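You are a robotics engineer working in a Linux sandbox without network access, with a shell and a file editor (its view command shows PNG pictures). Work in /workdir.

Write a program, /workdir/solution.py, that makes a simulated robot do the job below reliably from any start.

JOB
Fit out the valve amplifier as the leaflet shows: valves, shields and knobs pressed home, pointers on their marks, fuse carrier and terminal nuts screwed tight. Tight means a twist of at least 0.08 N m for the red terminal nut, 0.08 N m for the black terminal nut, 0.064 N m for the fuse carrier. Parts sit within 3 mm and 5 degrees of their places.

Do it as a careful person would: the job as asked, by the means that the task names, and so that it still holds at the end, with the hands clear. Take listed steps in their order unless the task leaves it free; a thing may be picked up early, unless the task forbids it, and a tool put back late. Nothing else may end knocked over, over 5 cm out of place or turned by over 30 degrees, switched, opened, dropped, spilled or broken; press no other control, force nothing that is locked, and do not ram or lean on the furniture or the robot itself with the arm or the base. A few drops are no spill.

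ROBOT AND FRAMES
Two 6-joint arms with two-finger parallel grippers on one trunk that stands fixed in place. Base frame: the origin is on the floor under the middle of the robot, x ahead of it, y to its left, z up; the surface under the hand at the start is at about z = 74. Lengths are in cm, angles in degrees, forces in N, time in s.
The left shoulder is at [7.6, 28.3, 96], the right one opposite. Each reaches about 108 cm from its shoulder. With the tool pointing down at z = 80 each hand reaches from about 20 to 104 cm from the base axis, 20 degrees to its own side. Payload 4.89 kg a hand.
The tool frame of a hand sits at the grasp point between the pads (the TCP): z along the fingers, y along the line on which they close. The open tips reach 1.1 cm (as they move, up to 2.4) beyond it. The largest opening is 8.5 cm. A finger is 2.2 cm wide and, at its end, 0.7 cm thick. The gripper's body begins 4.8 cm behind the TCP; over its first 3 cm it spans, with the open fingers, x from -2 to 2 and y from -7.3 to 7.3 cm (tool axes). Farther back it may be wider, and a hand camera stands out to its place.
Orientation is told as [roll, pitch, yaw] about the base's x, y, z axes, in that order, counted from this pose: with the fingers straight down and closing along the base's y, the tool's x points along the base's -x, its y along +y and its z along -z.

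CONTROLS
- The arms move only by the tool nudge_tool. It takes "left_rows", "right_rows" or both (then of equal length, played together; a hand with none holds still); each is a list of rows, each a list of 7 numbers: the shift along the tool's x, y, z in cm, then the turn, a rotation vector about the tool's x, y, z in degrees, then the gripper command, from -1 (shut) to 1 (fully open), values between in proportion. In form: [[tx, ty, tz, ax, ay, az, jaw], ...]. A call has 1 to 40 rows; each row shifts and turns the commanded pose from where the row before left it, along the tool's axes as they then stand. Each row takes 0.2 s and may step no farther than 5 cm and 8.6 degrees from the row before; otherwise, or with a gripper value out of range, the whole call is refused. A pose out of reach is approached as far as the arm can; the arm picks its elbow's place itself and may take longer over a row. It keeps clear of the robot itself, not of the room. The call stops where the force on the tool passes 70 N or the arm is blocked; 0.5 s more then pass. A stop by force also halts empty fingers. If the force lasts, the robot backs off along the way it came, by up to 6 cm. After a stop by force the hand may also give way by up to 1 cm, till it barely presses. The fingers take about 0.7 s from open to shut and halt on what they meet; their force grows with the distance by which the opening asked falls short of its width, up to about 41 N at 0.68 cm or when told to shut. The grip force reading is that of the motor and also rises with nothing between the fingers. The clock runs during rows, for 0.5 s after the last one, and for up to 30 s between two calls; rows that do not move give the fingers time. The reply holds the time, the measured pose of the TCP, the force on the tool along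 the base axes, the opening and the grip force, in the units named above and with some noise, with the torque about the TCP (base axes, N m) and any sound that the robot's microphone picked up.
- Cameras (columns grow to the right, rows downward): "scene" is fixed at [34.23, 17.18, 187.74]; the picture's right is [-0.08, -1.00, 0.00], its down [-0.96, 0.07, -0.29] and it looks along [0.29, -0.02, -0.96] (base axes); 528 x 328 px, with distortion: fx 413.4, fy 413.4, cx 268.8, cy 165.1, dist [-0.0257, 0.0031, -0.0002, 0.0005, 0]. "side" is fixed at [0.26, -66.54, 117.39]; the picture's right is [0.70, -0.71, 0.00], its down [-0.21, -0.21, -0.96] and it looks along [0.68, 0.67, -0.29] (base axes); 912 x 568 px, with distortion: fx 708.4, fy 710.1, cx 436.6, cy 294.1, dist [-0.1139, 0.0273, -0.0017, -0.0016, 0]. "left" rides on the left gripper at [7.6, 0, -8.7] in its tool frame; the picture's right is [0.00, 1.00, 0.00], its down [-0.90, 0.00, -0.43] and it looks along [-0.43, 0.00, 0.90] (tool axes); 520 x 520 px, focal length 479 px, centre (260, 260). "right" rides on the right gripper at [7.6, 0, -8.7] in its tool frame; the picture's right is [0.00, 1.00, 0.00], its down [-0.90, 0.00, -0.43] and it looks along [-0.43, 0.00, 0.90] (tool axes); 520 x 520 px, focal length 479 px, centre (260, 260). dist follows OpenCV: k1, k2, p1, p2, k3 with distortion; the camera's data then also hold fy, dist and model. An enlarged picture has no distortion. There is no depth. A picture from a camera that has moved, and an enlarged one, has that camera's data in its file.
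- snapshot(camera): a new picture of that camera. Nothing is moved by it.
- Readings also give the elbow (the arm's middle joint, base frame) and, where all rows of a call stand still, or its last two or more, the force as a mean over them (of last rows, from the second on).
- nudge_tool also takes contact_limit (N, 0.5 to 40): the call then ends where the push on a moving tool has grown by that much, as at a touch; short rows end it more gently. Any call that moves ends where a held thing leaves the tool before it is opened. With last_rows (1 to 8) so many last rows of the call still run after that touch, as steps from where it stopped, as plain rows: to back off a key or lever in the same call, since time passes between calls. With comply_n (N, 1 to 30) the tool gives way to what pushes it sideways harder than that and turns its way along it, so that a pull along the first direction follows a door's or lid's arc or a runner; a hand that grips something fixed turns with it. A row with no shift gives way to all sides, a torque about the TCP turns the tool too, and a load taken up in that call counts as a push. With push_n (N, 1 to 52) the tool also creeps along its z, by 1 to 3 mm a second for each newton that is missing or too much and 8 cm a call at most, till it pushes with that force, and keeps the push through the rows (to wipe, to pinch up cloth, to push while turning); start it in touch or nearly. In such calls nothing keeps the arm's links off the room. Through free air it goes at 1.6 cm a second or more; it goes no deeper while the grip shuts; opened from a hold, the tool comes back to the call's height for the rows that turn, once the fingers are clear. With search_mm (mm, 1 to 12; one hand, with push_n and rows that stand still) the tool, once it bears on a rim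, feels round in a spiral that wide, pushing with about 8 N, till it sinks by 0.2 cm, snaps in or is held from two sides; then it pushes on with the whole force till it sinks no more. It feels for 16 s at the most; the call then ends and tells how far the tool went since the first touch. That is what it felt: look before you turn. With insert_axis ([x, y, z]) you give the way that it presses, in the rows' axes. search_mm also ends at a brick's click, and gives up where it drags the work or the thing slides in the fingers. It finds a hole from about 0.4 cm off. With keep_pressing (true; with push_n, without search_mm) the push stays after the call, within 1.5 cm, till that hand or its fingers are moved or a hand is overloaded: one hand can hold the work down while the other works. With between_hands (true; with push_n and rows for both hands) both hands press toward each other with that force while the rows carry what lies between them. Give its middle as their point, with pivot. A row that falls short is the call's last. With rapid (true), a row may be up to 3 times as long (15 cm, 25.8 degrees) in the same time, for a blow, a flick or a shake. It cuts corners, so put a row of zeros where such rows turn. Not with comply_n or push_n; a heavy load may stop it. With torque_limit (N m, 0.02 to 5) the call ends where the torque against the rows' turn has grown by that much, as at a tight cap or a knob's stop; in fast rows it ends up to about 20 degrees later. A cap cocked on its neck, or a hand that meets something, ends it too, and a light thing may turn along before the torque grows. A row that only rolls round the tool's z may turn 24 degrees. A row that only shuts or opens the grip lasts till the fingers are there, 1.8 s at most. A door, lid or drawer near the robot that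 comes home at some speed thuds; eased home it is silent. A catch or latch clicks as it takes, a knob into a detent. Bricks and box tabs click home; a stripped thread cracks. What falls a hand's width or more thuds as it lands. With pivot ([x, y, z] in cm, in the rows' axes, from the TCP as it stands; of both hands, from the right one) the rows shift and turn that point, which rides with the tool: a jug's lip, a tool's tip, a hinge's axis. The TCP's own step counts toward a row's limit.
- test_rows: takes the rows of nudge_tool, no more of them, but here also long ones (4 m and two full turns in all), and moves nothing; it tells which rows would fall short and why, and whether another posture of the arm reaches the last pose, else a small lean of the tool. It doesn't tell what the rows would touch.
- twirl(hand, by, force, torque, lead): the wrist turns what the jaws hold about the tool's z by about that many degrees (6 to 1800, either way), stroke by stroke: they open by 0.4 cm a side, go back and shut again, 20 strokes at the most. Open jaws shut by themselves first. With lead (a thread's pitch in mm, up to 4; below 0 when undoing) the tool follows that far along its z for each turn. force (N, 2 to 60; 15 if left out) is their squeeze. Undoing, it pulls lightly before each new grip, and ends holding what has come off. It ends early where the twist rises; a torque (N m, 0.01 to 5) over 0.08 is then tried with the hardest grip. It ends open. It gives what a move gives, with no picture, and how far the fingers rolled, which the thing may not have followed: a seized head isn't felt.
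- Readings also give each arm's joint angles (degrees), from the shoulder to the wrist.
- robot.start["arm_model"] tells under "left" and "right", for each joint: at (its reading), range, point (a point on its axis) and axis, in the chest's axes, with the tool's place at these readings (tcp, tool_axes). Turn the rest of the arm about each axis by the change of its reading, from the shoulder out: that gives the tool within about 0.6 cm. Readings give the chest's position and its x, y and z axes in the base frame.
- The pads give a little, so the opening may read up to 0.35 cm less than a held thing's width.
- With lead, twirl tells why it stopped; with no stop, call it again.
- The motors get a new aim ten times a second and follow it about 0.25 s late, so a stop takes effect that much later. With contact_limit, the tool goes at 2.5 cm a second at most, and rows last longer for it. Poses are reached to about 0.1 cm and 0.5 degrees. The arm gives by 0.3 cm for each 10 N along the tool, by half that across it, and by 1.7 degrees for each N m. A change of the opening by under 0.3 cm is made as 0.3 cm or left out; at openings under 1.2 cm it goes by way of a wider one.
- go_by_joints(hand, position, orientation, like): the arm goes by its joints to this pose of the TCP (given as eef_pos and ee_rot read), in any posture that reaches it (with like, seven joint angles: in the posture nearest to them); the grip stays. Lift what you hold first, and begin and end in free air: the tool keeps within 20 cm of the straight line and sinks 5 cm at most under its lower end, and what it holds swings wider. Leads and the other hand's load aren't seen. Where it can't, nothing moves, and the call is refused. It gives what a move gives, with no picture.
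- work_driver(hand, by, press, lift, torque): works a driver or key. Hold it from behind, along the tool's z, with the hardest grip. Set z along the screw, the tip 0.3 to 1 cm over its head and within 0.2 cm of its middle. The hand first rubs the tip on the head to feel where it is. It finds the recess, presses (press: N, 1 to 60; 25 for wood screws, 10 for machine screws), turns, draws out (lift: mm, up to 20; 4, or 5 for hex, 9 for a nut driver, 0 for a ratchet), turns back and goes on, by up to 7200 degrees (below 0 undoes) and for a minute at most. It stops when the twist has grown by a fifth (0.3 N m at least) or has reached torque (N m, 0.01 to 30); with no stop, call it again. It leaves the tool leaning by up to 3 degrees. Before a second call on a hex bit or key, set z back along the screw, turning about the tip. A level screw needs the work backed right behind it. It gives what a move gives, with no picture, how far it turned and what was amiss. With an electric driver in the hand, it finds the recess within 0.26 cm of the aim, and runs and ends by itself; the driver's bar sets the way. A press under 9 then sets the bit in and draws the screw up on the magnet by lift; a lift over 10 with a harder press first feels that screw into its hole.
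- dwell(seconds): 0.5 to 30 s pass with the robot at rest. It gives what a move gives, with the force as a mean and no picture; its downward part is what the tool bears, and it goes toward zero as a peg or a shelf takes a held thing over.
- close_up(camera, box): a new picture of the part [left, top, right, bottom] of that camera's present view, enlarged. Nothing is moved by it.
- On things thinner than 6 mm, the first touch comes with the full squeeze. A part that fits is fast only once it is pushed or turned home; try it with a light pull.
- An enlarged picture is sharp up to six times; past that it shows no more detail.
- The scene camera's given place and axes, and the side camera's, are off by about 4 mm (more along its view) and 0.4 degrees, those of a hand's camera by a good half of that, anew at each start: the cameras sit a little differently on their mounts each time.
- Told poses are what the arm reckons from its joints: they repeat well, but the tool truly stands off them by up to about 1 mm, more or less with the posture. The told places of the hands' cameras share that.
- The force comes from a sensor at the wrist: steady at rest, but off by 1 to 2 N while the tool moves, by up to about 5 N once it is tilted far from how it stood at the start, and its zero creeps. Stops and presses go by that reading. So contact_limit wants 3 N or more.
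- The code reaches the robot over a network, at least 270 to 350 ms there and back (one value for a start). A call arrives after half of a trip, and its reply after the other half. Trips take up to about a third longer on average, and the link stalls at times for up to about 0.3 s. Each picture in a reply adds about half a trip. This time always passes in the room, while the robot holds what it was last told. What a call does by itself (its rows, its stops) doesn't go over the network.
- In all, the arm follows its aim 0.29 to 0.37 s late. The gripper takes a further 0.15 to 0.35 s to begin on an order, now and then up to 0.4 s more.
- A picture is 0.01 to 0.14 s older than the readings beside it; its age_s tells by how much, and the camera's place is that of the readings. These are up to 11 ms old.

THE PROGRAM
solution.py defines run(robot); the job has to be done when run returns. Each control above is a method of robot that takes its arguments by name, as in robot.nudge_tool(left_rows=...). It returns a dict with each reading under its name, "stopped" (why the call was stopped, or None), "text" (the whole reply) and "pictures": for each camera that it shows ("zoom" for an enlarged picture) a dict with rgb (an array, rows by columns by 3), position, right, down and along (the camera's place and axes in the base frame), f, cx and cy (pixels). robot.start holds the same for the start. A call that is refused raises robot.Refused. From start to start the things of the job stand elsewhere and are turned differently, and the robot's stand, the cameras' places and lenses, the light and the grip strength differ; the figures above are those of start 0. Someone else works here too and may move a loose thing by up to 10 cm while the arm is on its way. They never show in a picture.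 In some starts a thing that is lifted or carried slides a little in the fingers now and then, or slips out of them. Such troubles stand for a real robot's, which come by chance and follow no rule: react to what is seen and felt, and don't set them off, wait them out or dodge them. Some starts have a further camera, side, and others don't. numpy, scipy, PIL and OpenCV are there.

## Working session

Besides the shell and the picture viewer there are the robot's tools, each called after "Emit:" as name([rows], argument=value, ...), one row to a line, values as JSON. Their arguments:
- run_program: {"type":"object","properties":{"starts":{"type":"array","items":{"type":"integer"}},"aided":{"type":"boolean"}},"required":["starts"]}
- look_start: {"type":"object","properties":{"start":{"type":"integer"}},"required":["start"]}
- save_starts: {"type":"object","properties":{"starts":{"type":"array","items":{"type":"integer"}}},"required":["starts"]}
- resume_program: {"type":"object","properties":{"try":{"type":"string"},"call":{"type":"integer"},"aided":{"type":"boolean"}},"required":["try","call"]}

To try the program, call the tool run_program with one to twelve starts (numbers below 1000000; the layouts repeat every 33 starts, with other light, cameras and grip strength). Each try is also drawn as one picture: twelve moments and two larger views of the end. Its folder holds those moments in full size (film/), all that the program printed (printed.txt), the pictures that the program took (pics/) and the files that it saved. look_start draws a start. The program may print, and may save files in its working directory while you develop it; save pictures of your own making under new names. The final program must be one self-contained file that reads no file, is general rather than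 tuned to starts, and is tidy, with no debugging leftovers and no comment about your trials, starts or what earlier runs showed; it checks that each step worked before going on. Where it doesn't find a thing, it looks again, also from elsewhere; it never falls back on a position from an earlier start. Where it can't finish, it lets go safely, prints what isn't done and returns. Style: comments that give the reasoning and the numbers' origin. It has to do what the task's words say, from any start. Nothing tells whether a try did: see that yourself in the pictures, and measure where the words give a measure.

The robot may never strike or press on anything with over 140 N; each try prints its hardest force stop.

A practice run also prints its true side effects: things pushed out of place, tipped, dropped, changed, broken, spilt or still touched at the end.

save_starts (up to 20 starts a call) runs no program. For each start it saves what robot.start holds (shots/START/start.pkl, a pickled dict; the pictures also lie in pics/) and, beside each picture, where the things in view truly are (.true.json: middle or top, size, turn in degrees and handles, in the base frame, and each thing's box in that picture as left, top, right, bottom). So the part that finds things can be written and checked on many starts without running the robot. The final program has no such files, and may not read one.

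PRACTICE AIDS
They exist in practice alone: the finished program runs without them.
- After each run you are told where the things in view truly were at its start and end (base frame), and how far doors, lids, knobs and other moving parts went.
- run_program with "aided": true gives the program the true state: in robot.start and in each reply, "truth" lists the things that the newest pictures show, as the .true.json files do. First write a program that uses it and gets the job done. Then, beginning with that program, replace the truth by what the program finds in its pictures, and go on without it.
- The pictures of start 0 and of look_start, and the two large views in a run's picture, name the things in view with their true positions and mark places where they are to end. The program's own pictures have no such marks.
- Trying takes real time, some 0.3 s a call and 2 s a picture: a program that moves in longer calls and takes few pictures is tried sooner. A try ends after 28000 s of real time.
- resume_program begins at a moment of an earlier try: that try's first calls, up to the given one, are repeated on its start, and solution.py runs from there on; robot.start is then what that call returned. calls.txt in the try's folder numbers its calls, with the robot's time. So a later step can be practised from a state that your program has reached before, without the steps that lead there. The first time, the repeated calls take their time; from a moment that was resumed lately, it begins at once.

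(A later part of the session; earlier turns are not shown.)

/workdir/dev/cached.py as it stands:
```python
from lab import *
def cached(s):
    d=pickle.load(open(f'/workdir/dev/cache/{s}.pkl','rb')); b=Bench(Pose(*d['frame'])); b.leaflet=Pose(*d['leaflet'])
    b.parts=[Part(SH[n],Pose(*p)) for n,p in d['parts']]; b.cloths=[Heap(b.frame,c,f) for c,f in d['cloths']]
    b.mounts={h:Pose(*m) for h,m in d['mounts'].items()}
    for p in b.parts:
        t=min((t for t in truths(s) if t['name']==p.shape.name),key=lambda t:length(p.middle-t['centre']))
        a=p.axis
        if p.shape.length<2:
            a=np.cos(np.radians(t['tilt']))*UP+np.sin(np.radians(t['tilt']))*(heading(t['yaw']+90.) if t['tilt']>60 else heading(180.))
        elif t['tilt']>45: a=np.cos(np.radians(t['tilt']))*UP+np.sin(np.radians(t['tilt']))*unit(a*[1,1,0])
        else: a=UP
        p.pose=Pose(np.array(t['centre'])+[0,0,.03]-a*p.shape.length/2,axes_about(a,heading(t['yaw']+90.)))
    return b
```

```bash
cd /workdir && cat src/80_looking.py src/85_handling.py src/90_job.py
```

```text
# ----------------------------------------------------------------------------
# Looking
# ----------------------------------------------------------------------------

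# The left camera's tour; the right one's is its mirror image. Each stop has a target in
# the bench frame, a distance, the camera's lean and the way it leans, and for three views
# of the chassis the way that the picture's foot faces, so that the mount can be told.
TOUR = [((-27, 13, 0), 42, 0, 0, None),
        ((-3, 5, DECK), 27, 25, 180, 0),
        ((-3, 6, DECK), 25, 15, 200, -100),
        ((-3, 8, DECK), 25, 30, 120, 90),
        ((10, 27, 0), 40, 10, 120, None),
        ((13, 41, 0), 42, 12, 150, None),
        ((-3, 44, 0), 42, 0, 0, None),
        ((-25, 38, 0), 42, 0, 0, None),
        ((-9, 24, 0), 40, 20, 180, None)]
# From this near a pixel is under half a millimetre, and the fingertips stay 8 cm off.
CLOSE, WIDE = 21, 38


def leaning(lean, towards):
    return np.cos(np.radians(lean)) * UP + np.sin(np.radians(lean)) * heading(towards)


class Scout:
    """Takes the pictures that tell where things are, and keeps the bench up to date."""

    def __init__(self, bench, arms):
        self.bench, self.arms = bench, arms
        self.casts = {}
        self.last_seen = {}  # for each shape, where a part went missing

    def arm_for(self, point):
        return self.arms["left" if point[1] > 0 else "right"]

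    def prepare(self, view):
        view.expect(self.bench.obstacles(but=self.bench.loose()))
        classify(view, self.casts[view.source])
        return view

    def look(self, arm, target, distance, cost, facing=None):
        """Moves a camera to look at the target, and takes a picture."""
        arm.other.park()
        arm.look_at(target, distance, cost, facing)
        # Out here the fingers can open again, which they do as the arm moves on.
        arm.asked_opening = FULL_OPENING
        return arm.picture()

    def tour(self):
        views = []
        for arm in self.arms.values():
            side = SIDE[arm.hand]
            for (x, y, z), distance, lean, towards, facing in TOUR:
                target, wish = self.bench.at(x, side * y, z), self.bench.frame.R @ leaning(lean, side * towards)
                views.append(self.look(arm, target, distance, lambda eyes: angle(eyes - target, wish) / 12,
                                       None if facing is None else heading(side * facing)))
        return views

    def survey(self):
        """Finds the chassis, the cameras' mounts, the leaflet, the cloths and the parts."""
        bench = self.bench
        for _ in range(2):
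            views = self.tour()
            find_sockets(bench, views)
            mounts, edges = calibrate(bench, views)
            if edges > 0.55:
                break
        else:
            raise Trouble("the chassis does not show clearly in the hands' pictures")
        for view in views:
            view.expect(bench.furniture()[:-2])
        for hand, arm in self.arms.items():
            arm.mount = mounts[hand]
            self.casts[hand] = colour_cast([view for view in views if view.source == hand])
        for view in views:
            classify(view, self.casts[view.source])
        leaflet, outline = find_leaflet(bench, views)
        bench.leaflet = leaflet if outline > 0.3 else None
        views = [self.prepare(view) for view in views]
        bench.cloths = find_cloths(bench, views)
        bench.parts += find_parts(bench, views, KIT)

    def views_of(self, point, distance, axis=UP):
        """Pictures of a place, one after the other, each from a new side. Something that
        lies there along this axis is seen from its two ends first."""
        obstacles = [a for a in self.bench.obstacles() if a.distance(point) > 1]
        used = []

        def cost(eyes):
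            rays = unit(eyes - point)
            costs = np.abs(angle(rays, UP) - 36) / 20 + 4 * hidden(obstacles, point, eyes)
            costs += sum(np.maximum(50 - angle(rays, ray), 0) / 12 for ray in used)
            if len(used) < 2 and abs(axis[2]) < 0.5:
                end = -np.sign(dot(used[0], axis)) * dot(rays, axis) if used else np.abs(dot(rays, axis))
                costs += 4 * np.maximum(0.6 - end, 0)
            return costs

        arm = self.arm_for(point)
        while True:
            view = self.prepare(self.look(arm, point, distance, cost))
            used.append(unit(view.camera.p - point))
            yield view

    def examine(self, part):
        """Measures a loose part from close by, with its neighbours. If it is not there
        any more, it is forgotten. Tells whether it is there."""
        views = []
        for view in itertools.islice(self.views_of(part.middle, CLOSE, part.axis), 4):
            views.append(view)
            if len(views) > 1:
                seen, score = measured(self.bench, part, views)
                if score < LEAST_MERIT or (score > SURE_MERIT and way_up_is_clear(seen, views)):
                    break
        if score < CLOSE_MERIT:
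            self.bench.parts.remove(part)
            self.last_seen[part.shape] = part.middle
            self.bench.parts += find_parts(self.bench, views, self.bench.missing(), part.middle, 14)
            return False
        part.pose = seen.pose
        for other in self.bench.loose():
            if other is not part and all(view.shows(other.middle) for view in views):
                seen, edges = fitted(other, views, [0.5] * 3 + [0.3] * 3)
                if merit(self.bench, seen, views, edges) > SURE_MERIT:
                    other.pose = seen.pose
        return True

    def search(self, shape):
        """Looks for what is missing till a part of this shape turns up: round where
        one was last seen, and then all over the table."""
        bench, views, last_seen = self.bench, [], self.last_seen.pop(shape, None)
        if last_seen is not None:
            last_seen = np.append(last_seen[:2], TABLE_HEIGHT + 3)
            views += itertools.islice(self.views_of(last_seen, WIDE), 3)
            bench.parts += find_parts(bench, views, bench.missing(), last_seen, 20)
        if shape in bench.missing():
            views += map(self.prepare, self.tour())
            # With so many views it also shows which of the other parts have been moved.
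            bench.parts = [part for part in bench.parts if part.seat]
            bench.parts += find_parts(bench, views, bench.missing())

    def confirm(self, part, view):
        """The loose part as one more view shows it. It rests where it did, so it can
        only have shifted on the level and turned."""
        points, _, seen = part.shape.edges(part.pose.p, part.axis, view.camera.p)
        if (seen & view.shows(points)).sum() < 0.3 * seen.sum():
            return part
        seen, edges = fitted(part, [view], [0.4, 0.4, 0.02, 0.01, 0.01, 0.2])
        if merit(self.bench, seen, [view], edges) < LEAST_MERIT or length(seen.middle - part.middle) > 0.6:
            raise Trouble(f"the {part.shape.name} is no longer where it was")
        return seen

    def view_of_seat(self, arm, seat):
        """A picture whose camera is put right by the seats in it, this one counting most."""
        view = arm.picture()
        held = [] if arm.held is None else Part(arm.held.shape, compose(view.tool, arm.held.pose)).solids()
        view.expect(self.bench.obstacles(but=SEATS) + held)
        near = [a for a in SEATS if np.hypot(a.x - seat.x, a.y - seat.y) < 9]
        drift = np.zeros(3)
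        for reach in (0.25, 0.15, 0.1):
            outlines = [bench_outlines(self.bench, view, seats) for seats in (near, [seat])]
            found = [find_edges(view, *outline, reach) for outline in outlines if len(outline[0]) > 5]
            if found:
                step = robust_step(-np.vstack([a.normals for a in found]), found, reach / 2, drift, [0.07] * 3)
                view.camera, view.tool = shifted(view.camera, step), shifted(view.tool, step)
                drift += step
        return self.prepare(view)

    def inspect(self, arm, part, step):
        """Measures a part that was left on its seat; if the first picture does not show it,
        from other sides too. If it is not there, it is forgotten. Gives its height above home."""
        seat, part.seat = part.seat, None
        views = [self.view_of_seat(arm, seat)]
        others = self.views_of(part.middle, CLOSE)
        while not (seen := on_seat(self.bench, step, seat, views)):
            if len(views) == 3:
                self.bench.parts.remove(part)
                self.last_seen[part.shape] = part.middle
                raise Trouble(f"the {part.shape.name} is not on the {seat.name}")
            views.append(next(others))
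        part.pose, part.seat = seen.pose, seat
        return part.pose.p[2] - self.bench.home(step, seat).p[2]
# ----------------------------------------------------------------------------
# Handling the parts
# ----------------------------------------------------------------------------

# A held part waits this far above its seat while it is measured.
HOVER = 1.3
# Push fits take 45 N at the most, and the pads hold about 30 N along a part.
START_PUSH, GRIP_PUSH, FINGER_PUSH = 7, 30, 47


def heard_snap(reply):
    return any(row.startswith("heard") and ("snap" in row or "click" in row) for row in reply["text"].splitlines())


class Fitter:
    """The moves that touch a part."""

    def __init__(self, bench, arms, scout, planner):
        self.bench, self.arms, self.scout, self.planner = bench, arms, scout, planner

    def pick(self, part, plan):
        """Takes the part and lifts it."""
        arm = self.arms[plan.hand]
        arm.other.park()
        arm.asked_opening = plan.opening
        arm.travel(plan.pick.above)
        view = self.scout.prepare(arm.picture())
        seen = self.scout.confirm(part, view)
        tool, above = (view.aim(compose(compose(seen.pose, inverse(part.pose)), pose)) for pose in plan.pick)
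        part.pose = seen.pose
        arm.settle(above)
        amiss = None
        if arm.feel(tool, 0.4):
            # Just short of the goal it is only the ground under the fingertips.
            if length(arm.pose.p - tool.p) > 0.35:
                amiss = f"the hand met something on its way to the {part.shape.name}"
            arm.move(shifted(arm.pose, 0.3 * unit(above.p - tool.p)))
        if not amiss:
            arm.grip(0)
            # The opening may read up to 0.35 cm less than the width.
            if not -0.4 < arm.opening - plan.width < 0.25:
                amiss = f"the fingers shut to {arm.opening:.1f} cm on the {part.shape.name}"
                arm.grip(plan.opening)
        if amiss:
            self.planner.failed.append(plan.pick.tool)
            arm.move(above)
            raise Trouble(amiss)
        arm.take(Part(part.shape, compose(inverse(arm.pose), view.aim(part.pose))))
        self.bench.parts.remove(part)
        arm.move(above)
        return arm

    def leave(self, arm, seat=None):
        """Notes the held part as standing where it is now."""
        part = Part(arm.held.shape, compose(arm.pose, arm.held.pose), seat)
        self.bench.parts.append(part)
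        arm.held = None
        return part

    def withdraw(self, arm):
        arm.move(raised(arm.hand, arm.pose, arm.pose.p[2] + APPROACH))

    def put_down(self, arm):
        """Sets the held part down at a free place, feeling for the table."""
        width = arm.opening
        stop = self.planner.put_down(arm.hand, arm.held, round(width, 1))
        arm.travel(stop.above)
        if not arm.feel(shifted(stop.tool, 0.6 * UP), 0.4):
            arm.feel(shifted(stop.tool, -0.3 * UP), 0.15)
        self.leave(arm)
        arm.grip(width + 1.2)
        self.withdraw(arm)

    def line_up(self, arm, hover, seat):
        """Brings the held part to this pose over its seat. One picture shows both,
        so that the errors of the camera's place drop out."""
        name = arm.held.shape.name
        for _ in range(4):
            view = self.scout.view_of_seat(arm, seat)
            arm.held = in_hand(arm.held, view)
            now = compose(view.tool, arm.held.pose)
            goal = hover if arm.held.shape is KNOB else Pose(hover.p, swung(now, UP, now.p).R)
            tool = view.aim(compose(goal, inverse(arm.held.pose)))
            if arm.room(stack([tool, shifted(tool, -HOVER * UP)]), arm.obstacles(), with_load=False).min() < -0.1:
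                raise Trouble(f"the {name} has slid too far in the fingers")
            arm.settle(tool)
            if length(goal.p - now.p) < 0.45 and length(turn_between(goal.R, now.R)) < 3:
                return
        raise Trouble(f"the {name} does not come to rest over the {seat.name}")

    def insert(self, arm, plan, step, seat):
        """Lowers the held part into its seat, and pushes a push fit home as far as the
        grip can. Tells whether it was heard to snap in."""
        depth = DECK + step.rim + HOVER - self.bench.local(plan.goal.p)[2]
        hover = shifted(plan.goal, depth * UP)
        arm.travel(raised(arm.hand, plan.put.tool, plan.put.tool.p[2] + depth))
        for _ in range(3):
            self.line_up(arm, hover, seat)
            start = arm.pose
            arm.feel(shifted(start, -(depth + 0.3) * UP), 0.2 if depth < 4 else 0.3)
            snapped = heard_snap(arm.link.reading)
            if not step.torque or start.p[2] - arm.pose.p[2] < depth - 0.3:
                snapped |= heard_snap(arm.push(START_PUSH if step.torque else GRIP_PUSH, search_mm=4))
            if snapped or start.p[2] - arm.pose.p[2] > HOVER + 0.3:
                return snapped
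            arm.move(start)
        raise Trouble(f"the {step.shape.name} does not find its way onto the {seat.name}")

    def come_down(self, part, width, height, rolls=(0,)):
        """Lowers a hand from above till its fingertips are at this height on a part that
        stands on its seat, or till they touch. Gives the arm, and how far it fell short."""
        hand, stop = self.planner.from_above(part, width, height, rolls)
        arm = self.arms[hand]
        arm.other.park()
        arm.travel(shifted(stop.above, 0.5 * UP))
        arm.grip(width and width + 1.1)
        view = self.scout.view_of_seat(arm, part.seat)
        arm.settle(view.aim(stop.above))
        arm.feel(view.aim(stop.tool), 0.3)
        return arm, arm.pose.p[2] - view.aim(stop.tool).p[2]

    def press(self, part):
        """Presses a part home with the shut fingertips on its top."""
        arm, _ = self.come_down(part, 0, part.shape.length)
        snapped = heard_snap(arm.push(FINGER_PUSH))
        self.withdraw(arm)
        return arm, snapped

    def screw(self, part, step, arm=None):
        """Screws a part tight, with the hand that still holds it from above if there is one."""
        if arm is None:
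            grip = part.shape.sections[-1]
            arm, short = self.come_down(part, 2 * grip.r0, grip.s0 + 0.2, range(0, 181, 15))
            if short > 0.4:
                self.withdraw(arm)
                raise Trouble(f"the hand met something on its way to the {part.shape.name}")
        # Each call gives about three turns, and the whole thread has six and a half.
        tight = any(arm.twirl(1800, step.torque) for _ in range(5))
        self.withdraw(arm)
        return arm, tight
# ----------------------------------------------------------------------------
# The job
# ----------------------------------------------------------------------------

TRIES = 9
# Half of what the job allows, or a little more.
HOME_TOLERANCE, POINTER_TOLERANCE = 0.17, 3.5


class Job:
    def __init__(self, robot):
        self.link = Link(robot)
        frame, self.board_score = find_board([View(robot.start["pictures"]["scene"], "scene")])
        self.bench = Bench(frame)
        self.arms = {hand: Arm(hand, self.link, self.bench) for hand in HANDS}
        self.arms["left"].other, self.arms["right"].other = self.arms["right"], self.arms["left"]
        self.scout, self.planner = Scout(self.bench, self.arms), Planner(self.bench)
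        self.fitter = Fitter(self.bench, self.arms, self.scout, self.planner)
        self.to_do = [(step, seat) for step in STEPS for seat in step.seats]

    def next_part(self, step, seat):
        """A loose part for this seat, just examined. Of like parts, the left one
        goes to the left seat, so that the arms keep to their sides."""
        for _ in range(4):
            if not any(part.shape is step.shape for part in self.bench.loose()):
                self.scout.search(step.shape)
            parts = [part for part in self.bench.loose() if part.shape is step.shape]
            if parts:
                onward = step.seats[-1].y - step.seats[0].y
                part = min(parts, key=lambda part: onward * self.bench.local(part.middle)[1])
                if self.scout.examine(part):
                    return part
        raise Trouble(f"the {step.shape.name} is nowhere to be seen")

    def move_aside(self, part, plan):
        self.fitter.put_down(self.fitter.pick(part, plan))

    def fetch(self, step, seat):
        """Brings a part to the seat and makes it fast, or else does what has to come
        first. Gives the arm that did it and whether it went home, or None."""
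        part = self.next_part(step, seat)
        plan, straight = self.planner.next_move(part, step, seat)
        if plan is None:
            other = self.planner.in_the_way(part)
            if other is None:
                raise Trouble(f"no hand can get at the {part.shape.name}")
            if self.scout.examine(other) and (plan := self.planner.aside(other)):
                self.move_aside(other, plan)
            return None
        if not straight:
            return self.move_aside(part, plan)
        arm = self.fitter.pick(part, plan)
        snapped = self.fitter.insert(arm, plan, step, seat)
        part = self.fitter.leave(arm, seat)
        if step.torque and angle(arm.pose.R[:, 2], -UP) < 2:
            return self.fitter.screw(part, step, arm)
        arm.grip(plan.opening)
        self.fitter.withdraw(arm)
        return arm, snapped

    def fitted_part(self, step, seat):
        return next((part for part in self.bench.parts if part.shape is step.shape and part.seat is seat), None)

    def advance(self, step, seat):
        """Does the next thing that this seat needs; tells whether it is done."""
        part = self.fitted_part(step, seat)
        if part is None:
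            outcome = self.fetch(step, seat)
            if outcome is None:
                return False
        else:
            outcome = self.fitter.screw(part, step) if step.torque else self.fitter.press(part)
        arm, fast = outcome
        # After the full push of the fingertips, it is enough that it looks home.
        fast |= part is not None and not step.torque
        part = self.fitted_part(step, seat)
        height = self.scout.inspect(arm, part, step)
        return fast and height < HOME_TOLERANCE

    def recover(self):
        """Gets the hands free and empty after something went wrong."""
        for arm in self.arms.values():
            if arm.held and arm.opening < 0.6 * arm.held_width:
                self.scout.last_seen[arm.held.shape] = compose(arm.pose, arm.held.pose).p
                arm.held = None
            if arm.room(stack([arm.pose]), arm.obstacles())[0] < 1:
                self.fitter.withdraw(arm)
            if arm.held:
                self.fitter.put_down(arm)

    def fit(self, step, seat):
        trouble = f"the {step.shape.name} does not go home on the {seat.name}"
        for _ in range(TRIES):
            try:
                self.recover() if any(arm.held for arm in self.arms.values()) else None
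                if self.advance(step, seat):
                    return
            except Trouble as amiss:
                trouble = str(amiss)
                self.setback(trouble)
        raise Trouble(trouble)

    def setback(self, trouble):
        try:
            self.recover()
        except Trouble:
            pass

    def work(self):
        self.scout.survey()
        while self.to_do:
            self.fit(*self.to_do[0])
            self.to_do.pop(0)

    def finish(self):
        self.recover()
        for arm in self.arms.values():
            arm.park()


def run(robot):
    job = Job(robot)
    for stage in (job.work, job.finish):
        try:
            stage()
        except Trouble as trouble:
            print(f"Stopped: {trouble}.")
    if job.to_do:
        print("Not done: " + ", ".join(f"{step.shape.name} on the {seat.name}" for step, seat in job.to_do) + ".")
    else:
        print("The amplifier is fitted out.")
```

```bash
cd /workdir && cat dev/log.py dev/opt.py dev/n.py dev/build.py dev/dry.py; ls runs | tail -8
```

```text
# ---- development only: log every call ----
import pickle as _pickle, time as _time, traceback as _tb
np.set_printoptions(precision=2, suppress=True, linewidth=200)
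_LOG = []
_NOTES = open("notes.txt", "w")
_LINK = []
_SHAPES = {s.name: s for s in (POWER_VALVE, RECTIFIER, SMALL_VALVE, SHIELD, KNOB, RED_NUT, BLACK_NUT, FUSE_CARRIER)}
def _note(*a):
    t = _LINK[0].reading.get("t", 0) if _LINK else 0
    print(f"[{len(_LOG)} t{t:.0f}]", *a, file=_NOTES, flush=True)
_call = Link.call
def _logged(self, control, **arguments):
    _LINK[:] = [self]
    t0 = _time.time()
    reply = _call(self, control, **arguments)
    slim = {k: v for k, v in reply.items() if k != "pictures"}
    slim["pictures"] = {c: {k: v for k, v in p.items() if k != "rgb"} for c, p in reply.get("pictures", {}).items()}
    _LOG.append((control, arguments, slim, _time.time() - t0, _time.process_time()))
    h = arguments.get("hand") or next((h for h in HANDS if h + "_rows" in arguments), None)
    known = ("t:", "left_", "right_", "chest")
    extra = [r for r in reply["text"].splitlines() if not r.startswith(known)]
    if h and (extra or len(arguments) > 1):
        _note("    .", control[:5], h[0], {k: v for k, v in arguments.items() if k in ("push_n", "by")} or "", np.array(reply[h + "_eef_pos"]),
              "F", np.array(reply[h + "_ft_force"]), "w", reply[h + "_grip_width"], "; ".join(extra)[:260])
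    return reply
Link.call = _logged
def _save():
    _pickle.dump(_LOG, open("log.pkl", "wb"))
def _wrap(owner, name, say):
    old = owner[name] if isinstance(owner, dict) else getattr(owner, name)
    def new(*a, **k):
        r = old(*a, **k)
        s = say(r, *a, **k)
        if s: _note(s)
        return r
    if isinstance(owner, dict): owner[name] = new
    else: setattr(owner, name, new)
def _p(part): return f"{part.shape.name} {part.middle} ax{part.axis}"
def _plan(p): return p and f"{p.hand} slant {p.slant} cost {p.cost:.1f} w {p.width}/{p.opening:.2f}"
def _inhand(r, held, view):
    d = compose(r.pose, inverse(held.pose))
    e = support(part_edges(Part(r.shape, compose(view.tool, r.pose)), [view], 0.12))
    return f"  in_hand foot {r.pose.p} d {r.pose.p - held.pose.p} turn {Rotation.from_matrix(d.R).as_rotvec(degrees=True).round(1)} edges {e:.2f}"
_G = globals()
_wrap(_G, "calibrate", lambda r, b, v: f"calibrate {r[1]:.2f} {b.frame.p} yaw {bearing(b.frame.R[:, 0]):.2f}")
_wrap(_G, "find_leaflet", lambda r, b, v: f"leaflet {r[1]:.2f} {b.local(r[0].p)}")
_wrap(_G, "find_parts", lambda r, b, v, w, *a: f"find_parts {len(r)} of {len(w)} " + ("; ".join(map(_p, r)) if len(w) < 5 else ""))
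_wrap(_G, "measured", lambda r, b, p, v: f"  measured({len(v)}) {r[1]:.2f} {_p(r[0])} moved {length(r[0].middle - p.middle):.2f} mark {top_mark(r[0], v):.2f}")
_wrap(_G, "in_hand", _inhand)
_wrap(_G, "on_seat", lambda r, b, st, seat, v: "  on_seat " + ("None" if r is None else f"{r.pose.p - b.home(st, seat).p} tilt {angle(r.axis, UP):.1f} yaw {bearing(r.pose.R[:, 0]):.1f} edges {support(part_edges(r, v, 0.12)):.2f}"))
_wrap(Scout, "confirm", lambda r, s, p, v: "  confirm " + ("unseen" if r is p else f"{r.middle - p.middle} {angle(r.axis, p.axis):.1f} merit {merit(s.bench, r, [v], support(part_edges(r, [v], 0.12))):.2f}"))
_wrap(Scout, "view_of_seat", lambda r, s, a, seat: f"  seat shift {r.camera.p - compose(r.told, a.mount).p}")
_wrap(Planner, "next_move", lambda r, *a: f"  plan {_plan(r[0])} straight {r[1]}")
_wrap(Arm, "take", lambda r, a, p: f"  take w {a.opening:.2f} off {p.middle[1]:.2f} {p.axis[1]:.2f}")
_init = Trouble.__init__
def _trouble(self, *a):
    _init(self, *a); _note("TROUBLE", *a)
Trouble.__init__ = _trouble
def _state(job):
    b = job.bench; P = lambda a: (a.p, a.R)
    return dict(frame=P(b.frame), leaflet=b.leaflet and P(b.leaflet), cloths=[(h.corner, h.field < 0) for h in b.cloths],
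                parts=[(p.shape.name, P(p.pose), p.seat and p.seat.name) for p in b.parts], casts=job.scout.casts,
                arms={h: (P(a.mount), a.asked_opening) for h, a in job.arms.items()}, left=len(job.to_do), call=len(_LOG),
                random=RANDOM.bit_generator.state)
def _restore(job, d):
    b = job.bench; seats = {s.name: s for s in SEATS}
    b.frame, b.leaflet = Pose(*d["frame"]), d["leaflet"] and Pose(*d["leaflet"])
    b.cloths = [Heap(b.frame, c, f) for c, f in d["cloths"]]
    b.parts = [Part(_SHAPES[n], Pose(*p), seats.get(s)) for n, p, s in d["parts"]]
    job.scout.casts = d["casts"]; job.to_do = job.to_do[len(job.to_do) - d["left"]:]
    for h, (m, o) in d["arms"].items(): job.arms[h].mount, job.arms[h].asked_opening = Pose(*m), o
    RANDOM.bit_generator.state = d["random"]
_STATES = []
_fit = Job.fit
def _fit_logged(self, step, seat):
    _STATES.append(_state(self)); _pickle.dump(_STATES, open("states.pkl", "wb")); _save()
    _note(f"== {len(_STATES) - 1} {step.shape.name} -> {seat.name}")
    if len(_STATES) > _G.get("_LIMIT", 99): raise Trouble("dev limit")
    try:
        return _fit(self, step, seat)
    except Trouble:
        if not _G.get("_SKIP"): raise
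        _note("SKIPPED")
Job.fit = _fit_logged
if "_RESUME" in _G:
    import base64 as _b64, zlib as _z
    _d = _pickle.loads(_z.decompress(_b64.b64decode(_RESUME)))
    _find_board = find_board
    def find_board(views): return Pose(*_d["frame"]), 1.0
    def _work(self):
        _restore(self, _d)
        while self.to_do:
            self.fit(*self.to_do[0]); self.to_do.pop(0)
    Job.work = _work
_run = run
def run(robot):
    t0 = _time.time()
    try:
        _run(robot)
    except Exception:
        _note(_tb.format_exc()); print("CRASH", _tb.format_exc()[-300:])
    _note(f"end real {_time.time() - t0:.0f} cpu {_time.process_time():.0f}")
    _save()
_SKIP = True; TRIES = 3
"""n.py run [from to] [-v]: compact notes"""
import sys,re,glob
a=[x for x in sys.argv[1:] if x!='-v']; v='-v' in sys.argv
lo,hi=(int(a[1]),int(a[2])) if len(a)>2 else (0,10**9)
for l in open(glob.glob(f'/workdir/runs/{a[0]}')[0]+'/notes.txt'):
    m=re.match(r'\[(\d+) ',l)
    if m and not lo<=int(m[1])<=hi: continue
    l=re.sub(r"(left|right) joints allow a turn about the tool's z of: \[[^\]]*\];? ?",'',l.rstrip())
    l=re.sub(r"stopped in row (\d+) \(\w+ hand\): the force on the tool changed by as much as was asked.*",r'TOUCH r\1',l)
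    l=re.sub(r'the \w+ tool went since the first touch','went',l); l=re.sub(' +',' ',l)
    if not v and re.search(r' w [\d.]+ ?$',l) and 'nudge' in l and 'push' not in l: continue
    print(l[:250])
"""Concatenate src/*.py (and optional dev footers) into a file."""
import sys,glob
def source(extra=()):
    parts=[open(f).read().strip('\n') for f in sorted(glob.glob('/workdir/src/*.py'))]+[open(f).read() for f in extra]
    return '\n\n\n'.join(parts)+'\n'
if __name__=='__main__':
    open('/workdir/solution.py','w').write(source(sys.argv[1:]))
    compile(open('/workdir/solution.py').read(),'solution.py','exec')
"""Kinematic dry run of the whole job, with perception stubbed."""
import sys,os,time; sys.path.insert(0,'/workdir/dev')
import cached as C, S
from fake import Fake
G=S.__dict__; globals().update({k:v for k,v in G.items() if not k.startswith('__')})
class F(Fake):
    width=0; job=None
    def nudge_tool(s,**kw):
        r=super().nudge_tool(**kw); r['stopped']=None; r['text']='heard: snap' if 'push_n' in kw else ''
        for h in HANDS:
            if h+'_rows' in kw and r[h+'_grip_width']<.01: r[h+'_grip_width']=s.width
        return r
    def twirl(s,hand,**k):
        s.r=dict(s.r); s.r[hand+'_grip_width']=2.9; s.r['stopped']='torque'; s.r['t']+=160; return s.r
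G['measured']=lambda b,p,v:(Part(p.shape,shifted(p.pose,UP*max(0,-float_height(b,p.shape,stack([p.pose]))[0]))),.8); G['way_up_is_clear']=lambda *a:True; G['in_hand']=lambda h,v:h
G['on_seat']=lambda b,st,seat,v:Part(st.shape,b.home(st,seat)); G['merit']=lambda *a:0
Scout.confirm=lambda s,p,v:p
def prep(s,v): v.depth=np.full((260,260),np.inf); return v
Scout.prepare=prep; Scout.view_of_seat=lambda s,a,seat:prep(s,a.picture()); G['fitted']=lambda p,*a,**k:(p,0)
pick=Fitter.pick
def pk(s,part,plan): os.environ.get("V") and print("  pick",part.shape.name,s.bench.local(part.middle),part.axis,plan.hand,plan.slant,round(plan.cost,1),plan.width); s.arms['left'].link.robot.width=plan.width; return pick(s,part,plan)
Fitter.pick=pk
ti=Trouble.__init__
def tr(s,*a): ti(s,*a); print('   TROUBLE',*a,[f.name for f in __import__('traceback').extract_stack()][-6:-1])
Trouble.__init__=tr
for s in map(int,sys.argv[1:]):
    t0=time.time(); r=F(s,G); b=C.cached(s); job=Job(r); job.bench.__dict__.update(b.__dict__); job.scout.survey=lambda:None
    try: job.work(); job.finish()
    except Trouble as t: print('STOP',t)
    print(s,'left',len(job.to_do),'robot time',r.r['t'],'cpu',round(time.time()-t0),flush=True)
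011_start29
011_start30
011_start31
011_start32
012_start0
012_start12
012_start2
012_start23
```

```bash
cd /workdir && python dev/n.py 012_start23 | grep -v "seat shift" | cut -c1-170 | head -150
```

```text
[38 t76] calibrate 0.77 [82.97 8.02 73.98] yaw -0.01
[38 t76] leaflet 0.80 [14.57 -0.09 0. ]
[38 t76] find_parts 15 of 15
[38 t76] == 0 red terminal nut -> red post
[43 t107] measured(2) 0.81 red terminal nut [60.31 26.65 74.72] ax[ 0. -0. 1.] moved 0.15 mark 0.50
[43 t107] plan left slant 15 cost 0.6 w 1.96/3.06 straight True
[45 t111] confirm [-0.03 0. -0. ] 0.1 merit 0.83
[50 t122] take w 1.91 off 0.00 0.00
[55 t132] in_hand foot [0.27 0.01 3.25] d [0.01 0.01 0.04] turn [-0. 0.5 0. ] edges 0.82
[59 t141] . nudge l [89.33 1.4 84.56] F [ 0.2 -0.3 0.6] w 1.87 TOUCH r14
[62 t145] on_seat [ 0.01 -0.02 0.57] tilt 0.9 yaw -0.0 edges 0.82
[70 t232] . twirl l {'by': 1800} [89.71 0.93 84.21] F [-1.3 -0.5 0.7] w 2.96 fingers rolled: 1140.0; strokes: 7
[71 t298] . twirl l {'by': 1800} [89.72 0.97 84.02] F [-0.7 -0.7 1.1] w 2.89 fingers rolled: 900.0; strokes: 6
[72 t322] . twirl l {'by': 1800} [89.68 1.02 84.03] F [-0.4 -0.8 0.4] w 2.89 fingers rolled: 80.0; strokes: 3; stopped: the twist at the wrist rose to the torque asked fo
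[74 t325] on_seat [ 0.01 -0.01 -0.02] tilt 0.1 yaw -0.0 edges 0.81
[74 t325] == 1 black terminal nut -> black post
[78 t333] measured(2) 0.68 black terminal nut [56.28 16.96 74.71] ax[ 0. -0. 1.] moved 0.05 mark 0.50
[78 t333] plan left slant 15 cost 0.6 w 1.96/3.06 straight True
[80 t339] confirm [0.02 0.03 0. ] 0.0 merit 0.68
[85 t349] take w 1.99 off -0.06 -0.00
[92 t362] in_hand foot [0.36 0.01 3.11] d [-0.02 0.01 -0.01] turn [-0.1 -0.1 0. ] edges 0.87
[96 t370] . nudge l [89.44 -4.72 84.88] F [-0.6 -0.4 0.3] w 1.99 TOUCH r12
[97 t376] . nudge l {'push_n': 7} [89.42 -4.73 84.42] F [ 0.5 -0.1 0.6] w 1.99 went: [-0.01, 0.01, -0.01]; stopped in row 8 (left hand): it sank and bears again, or is he
[100 t380] on_seat [-0.02 0. 0.62] tilt 0.4 yaw -0.0 edges 0.78
[109 t470] . twirl r {'by': 1800} [89.77 -5.01 84.35] F [-0.2 -0.2 -0.9] w 2.96 fingers rolled: 1070.0; strokes: 7
[110 t532] . twirl r {'by': 1800} [89.68 -5. 84.21] F [ 0.2 -0.3 -1.1] w 2.85 fingers rolled: 890.0; strokes: 6
[111 t567] . twirl r {'by': 1800} [89.69 -4.97 84.18] F [ 0.1 0.1 -0.4] w 2.85 fingers rolled: 201.0; strokes: 4; stopped: the twist at the wrist rose to the torque asked
[113 t569] on_seat [ 0.01 -0.01 -0.09] tilt 0.4 yaw -0.0 edges 0.77
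[113 t569] == 2 fuse carrier -> fuse holder
[118 t583] measured(2) 0.64 fuse carrier [63.94 42.76 75.68] ax[-0.97 0.22 -0.01] moved 0.12 mark 0.50
[118 t583] plan left slant 60 cost 2.0 w 1.77/2.87 straight True
[120 t593] confirm [-0.08 0.03 -0. ] 0.6 merit 0.63
[125 t604] take w 1.72 off 0.06 -0.00
[132 t618] in_hand foot [1.79 0.02 3.34] d [0.02 0.02 0.03] turn [ 0.2 5. -0.3] edges 0.80
[136 t624] in_hand foot [1.77 0.01 3.35] d [-0.01 -0.01 0.01] turn [ 0.1 -0.7 -0.2] edges 0.77
[143 t637] on_seat [-0. -0.02 0.31] tilt 0.5 yaw -0.0 edges 0.81
[151 t706] . twirl l {'by': 1800} [76.12 22.19 84.93] F [-1.3 -0.8 0.3] w 2.73 fingers rolled: 713.0; strokes: 6; stopped: the twist at the wrist rose to the torque asked
[153 t708] on_seat [ 0.01 -0.01 0.04] tilt 0.8 yaw -0.0 edges 0.82
[153 t708] == 3 pointer knob -> volume shaft
[158 t720] measured(2) 0.56 pointer knob [ 51.4 -22.59 75. ] ax[ 0. -0. 1.] moved 0.20 mark 1.00
[158 t720] plan left slant 0 cost 0.0 w 2.47/3.57 straight True
[161 t731] confirm [-0.09 -0.06 -0. ] 0.0 merit 0.65
[168 t746] TROUBLE the fingers shut to 0.0 cm on the pointer knob
[173 t760] measured(2) 0.03 pointer knob [ 52.12 -23.12 75.45] ax[0.68 0.73 0.02] moved 1.04 mark 0.50
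[173 t760] find_parts 1 of 1 pointer knob [ 53.87 -31.01 74.93] ax[-0.02 -0.01 1. ]
[177 t767] measured(2) 0.58 pointer knob [ 53.8 -31.01 74.99] ax[0. 0. 1.] moved 0.09 mark 1.00
[177 t767] plan left slant 0 cost 0.0 w 2.47/3.57 straight True
[180 t779] confirm [-0.06 -0.08 -0. ] 0.0 merit 0.64
[183 t786] take w 2.50 off 0.02 0.00
[190 t799] in_hand foot [0.02 0.01 2.82] d [-0.02 0.01 0.03] turn [0.1 0.3 0.6] edges 0.86
[194 t808] . nudge l [76.39 -5.22 83.26] F [-1.6 -0.2 1.5] w 2.5 TOUCH r16
[195 t815] . nudge l {'push_n': 30} [76.34 -5.23 83.15] F [-1.7 0.8 1.1] w 2.5 went: [-0.07, 0.02, -0.11]; heard: snap; stopped in row 8 (left hand): it sank and bears ag
[198 t819] on_seat [-0.03 -0. -0.02] tilt 0.1 yaw -0.0 edges 0.86
[198 t819] == 4 pointer knob -> treble shaft
[203 t836] measured(2) 0.47 pointer knob [61.07 -8.8 75.19] ax[-0.99 -0.1 0.05] moved 0.21 mark 1.00
[203 t836] plan right slant -75 cost 1.3 w 2.47/3.57 straight False
[205 t841] confirm [ 0.04 -0.09 -0. ] 3.1 merit 0.42
[210 t852] take w 2.50 off 0.03 -0.00
[213 t863] . nudge r [49.25 0.77 76.96] F [-0.2 0.6 1.2] w 2.5 TOUCH r13
[219 t873] measured(2) 0.61 pointer knob [49.66 -0.77 75.03] ax[0. 0. 1.] moved 0.78 mark 1.00
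[219 t873] plan left slant 0 cost 0.0 w 2.47/3.57 straight True
[222 t884] confirm [-0.02 -0.15 -0. ] 0.0 merit 0.63
[227 t895] take w 2.50 off -0.02 -0.00
[234 t907] in_hand foot [0.04 0.01 2.76] d [0. 0.01 0.05] turn [0. 0.4 0.6] edges 0.84
[238 t915] . nudge l [76.39 0.17 84.12] F [-1.4 -0.1 1. ] w 2.5 TOUCH r12
[239 t919] . nudge l {'push_n': 30} [76.33 0.17 83.1 ] F [-4.5 0.9 3.1] w 2.5 went: [-0.05, 0.01, -1.02]; heard: snap; stopped in row 8 (left hand): it sank and bears aga
[242 t923] on_seat [ 0.01 -0.01 -0.09] tilt 0.0 yaw 0.1 edges 0.82
[242 t923] == 5 pointer knob -> bass shaft
[246 t930] measured(2) 0.64 pointer knob [61.11 4.62 75.2 ] ax[-0.37 -0. 0.93] moved 0.06 mark 1.00
[246 t930] plan left slant 0 cost 0.3 w 2.47/3.57 straight True
[248 t935] confirm [-0.02 -0.01 -0. ] 0.3 merit 0.60
[253 t946] take w 2.50 off 0.08 0.00
[260 t960] in_hand foot [0.01 0. 2.94] d [-0.02 0. 0.03] turn [0.1 0.5 0.3] edges 0.90
[264 t969] . nudge l [76.48 5.58 84.25] F [-1.3 0.6 0.8] w 2.5 TOUCH r12
[265 t973] . nudge l {'push_n': 30} [76.33 5.58 83.17] F [-1. -0.7 2.3] w 2.5 went: [-0.12, -0.01, -1.08]; heard: snap; stopped in row 8 (left hand): it sank and bears ag
[268 t977] on_seat [-0.01 0. 0. ] tilt 0.2 yaw -0.1 edges 0.83
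[268 t977] == 6 small valve -> left preamp socket
[272 t984] measured(2) 0.53 small valve [78.95 41.41 78.98] ax[-0. 0. 1.] moved 0.10 mark 0.50
[272 t984] plan left slant 0 cost 0.0 w 2.1/3.20 straight True
[278 t996] confirm [ 0.04 0.02 -0. ] 0.9 merit 0.50
[283 t1007] take w 2.07 off -0.01 -0.00
[290 t1019] in_hand foot [-0.02 0.05 3.77] d [-0.07 0.05 -0.03] turn [-0.5 -1.2 -0. ] edges 0.73
[294 t1027] . nudge l [76.32 16.78 84.71] F [-1.2 1.3 0.1] w 2.07 TOUCH r10
[295 t1034] . nudge l {'push_n': 30} [76.3 16.75 83.95] F [-5.7 1.3 4.1] w 2.07 went: [-0.01, -0.01, -0.56]; heard: snap; stopped in row 8 (left hand): it sank and bears 
[298 t1038] on_seat [0.03 0. 0.12] tilt 0.2 yaw -0.0 edges 0.73
[298 t1038] == 7 small valve -> right preamp socket
[304 t1054] measured(2) 0.46 small valve [ 78.96 -16.87 78.97] ax[-0. -0. 1.] moved 0.16 mark 0.50
[304 t1054] plan right slant 0 cost 0.0 w 2.1/3.20 straight True
[306 t1062] confirm [ 0.08 -0.09 0. ] 0.5 merit 0.46
[311 t1073] take w 2.07 off 0.00 -0.00
[318 t1085] in_hand foot [-0.02 0.05 4. ] d [-0.04 0.05 -0.05] turn [-0.7 -2.1 -0. ] edges 0.66
[322 t1093] . nudge r [76.34 11.47 84.84] F [-0.3 0. 0.5] w 2.07 TOUCH r11
[323 t1102] . nudge r {'push_n': 30} [76.32 11.52 84.2 ] F [-1.6 -0.6 1.6] w 2.07 went: [-0.03, 0.06, -0.57]; heard: snap; stopped in row 8 (right hand): it sank and bear
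[326 t1106] on_seat [ 0.04 -0.01 0.11] tilt 1.5 yaw -0.0 edges 0.67
[326 t1106] == 8 valve shield -> left preamp socket
[331 t1121] measured(2) 0.65 valve shield [73.55 38.71 76.2 ] ax[-0.47 0.88 -0. ] moved 0.06 mark 0.75
[331 t1121] plan left slant 30 cost 1.2 w 2.77/3.87 straight True
[333 t1131] confirm [-0.05 0.08 -0.01] 0.5 merit 0.67
[338 t1142] take w 2.69 off 0.04 -0.00
[345 t1157] in_hand foot [1.21 0.03 4.37] d [-0.11 0.03 0.07] turn [-0.1 -0.2 0.1] edges 0.80
[349 t1168] . nudge l [75.25 17.64 85.25] F [-1.4 0.1 0.1] w 2.69 TOUCH r24
[350 t1174] . nudge l {'push_n': 30} [75.41 17.58 84.44] F [-3.7 0.7 1.7] w 2.69 went: [0.2, -0.08, -0.79]; stopped in row 8 (left hand): it sank and bears again, or is h
[353 t1178] on_seat [ 0.07 -0.04 0.04] tilt 0.4 yaw -0.0 edges 0.73
[362 t1197] . nudge l {'push_n': 47} [76.25 16.77 88.45] F [-11.4 3.4 47.6] w 0.0 heard: snap
[363 t1200] TROUBLE the left arm fell short of where it was sent
[371 t1215] . nudge l {'push_n': 47} [76.22 16.72 88.45] F [-11. 3. 47.2] w 0.0 
[372 t1217] TROUBLE the left arm fell short of where it was sent
[372 t1217] TROUBLE the left arm fell short of where it was sent
[372 t1217] SKIPPED
[372 t1217] == 9 valve shield -> right preamp socket
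[377 t1231] measured(2) 0.64 valve shield [ 82.31 -25.03 76.23] ax[0.4 0.92 0.01] moved 0.07 mark 0.50
[379 t1235] measured(3) 0.62 valve shield [ 82.31 -25.03 76.23] ax[0.4 0.92 0.01] moved 0.08 mark 0.56
[381 t1240] measured(4) 0.62 valve shield [ 82.31 -25.03 76.24] ax[0.4 0.92 0. ] moved 0.09 mark 0.59
[381 t1240] plan right slant 60 cost 1.1 w 2.77/3.87 straight True
[383 t1244] confirm [ 0.02 -0.04 -0.01] 0.0 merit 0.69
[388 t1255] take w 2.73 off 0.04 -0.00
[395 t1269] in_hand foot [ 3.71 -0.04 3.99] d [-0.01 -0.04 0.15] turn [ 0. 0.4 -0.1] edges 0.80
[399 t1280] . nudge r [74.46 11.52 86.04] F [-0.4 1.7 0.3] w 2.73 TOUCH r24
[400 t1285] . nudge r {'push_n': 30} [74.6 11.43 85.07] F [1.3 4.7 0.8] w 2.73 went: [0.14, -0.08, -0.98]; heard: snap; stopped in row 8 (right hand): it sank and bears a
[403 t1290] on_seat [-0.16 -0.01 0.44] tilt 2.8 yaw 0.0 edges 0.70
[413 t1317] . nudge l {'push_n': 47} [76.33 11.26 88.45] F [-11.7 3.1 46.5] w 0.0 
[414 t1319] TROUBLE the left arm fell short of where it was sent
[422 t1334] . nudge l {'push_n': 47} [76.25 11.34 88.47] F [-11.5 3.7 47.3] w 0.0 
[423 t1337] TROUBLE the left arm fell short of where it was sent
[423 t1337] TROUBLE the left arm fell short of where it was sent
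[423 t1337] SKIPPED
[423 t1337] == 10 rectifier valve -> rectifier socket
[427 t1346] measured(2) 0.62 rectifier valve [96.62 37.37 76.47] ax[-0.82 -0.54 0.2 ] moved 0.13 mark 0.50
[427 t1346] plan left slant 45 cost 1.3 w 3.34/4.44 straight True
[429 t1351] confirm [-0. -0.03 -0. ] 0.3 merit 0.60
[434 t1362] take w 3.28 off -0.04 0.00
[441 t1377] in_hand foot [2.17 0. 3.31] d [ 0.07 0. -0.15] turn [ 0.3 0.6 -0.3] edges 0.70
[445 t1385] . nudge l [81.55 21.61 85.03] F [-1.3 -0.7 -2.6] w 3.28 TOUCH r11
[446 t1389] . nudge l {'push_n': 30} [81.48 21.68 83.96] F [-2.5 0.6 -1.1] w 3.28 went: [-0.06, 0.05, -1.07]; heard: snap; stopped in row 8 (left hand): it sank and bears
[449 t1393] on_seat [-0.03 0.08 0.06] tilt 0.5 yaw -0.0 edges 0.68
[449 t1393] == 11 power valve -> power socket 1
[454 t1404] measured(2) 0.60 power valve [94.8 51.78 75.53] ax[ 0.91 -0.41 -0.03] moved 0.17 mark 0.50
[454 t1404] plan left slant -105 cost 1.1 w 2.9/4.00 straight False
[457 t1417] confirm [-0.04 0.03 0. ] 0.2 merit 0.60
[462 t1428] take w 2.81 off -0.03 0.00
[467 t1448] . nudge l [52.1 0.16 77.35] F [-1.8 -1. -0.1] w 2.77 TOUCH r8
[473 t1461] measured(2) 0.55 power valve [88.86 44.87 79.95] ax[-0. -0. 1.] moved 0.15 mark 0.50
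[473 t1461] plan left slant 0 cost 0.0 w 2.9/4.00 straight True
[479 t1474] confirm [ 0.06 0.07 -0.01] 0.1 merit 0.48
[484 t1485] take w 2.85 off 0.01 -0.00
[491 t1498] in_hand foot [0.03 0.01 6.38] d [ 0.06 0.01 -0.01] turn [0. 0.5 0. ] edges 0.63
[494 t1505] . nudge l [82.15 14.09 87.46] F [-2.4 -0.5 -0.2] w 2.85 TOUCH r10
[495 t1510] . nudge l {'push_n': 30} [82.16 14.1 86.44] F [-5.4 0.2 2.6] w 2.85 went: [0.0, 0.01, -0.82]; heard: snap; stopped in row 8 (left hand): it sank and bears aga
[498 t1514] on_seat [-0.01 0.01 -0.01] tilt 0.2 yaw -0.0 edges 0.71
[498 t1514] == 12 power valve -> power socket 2
```

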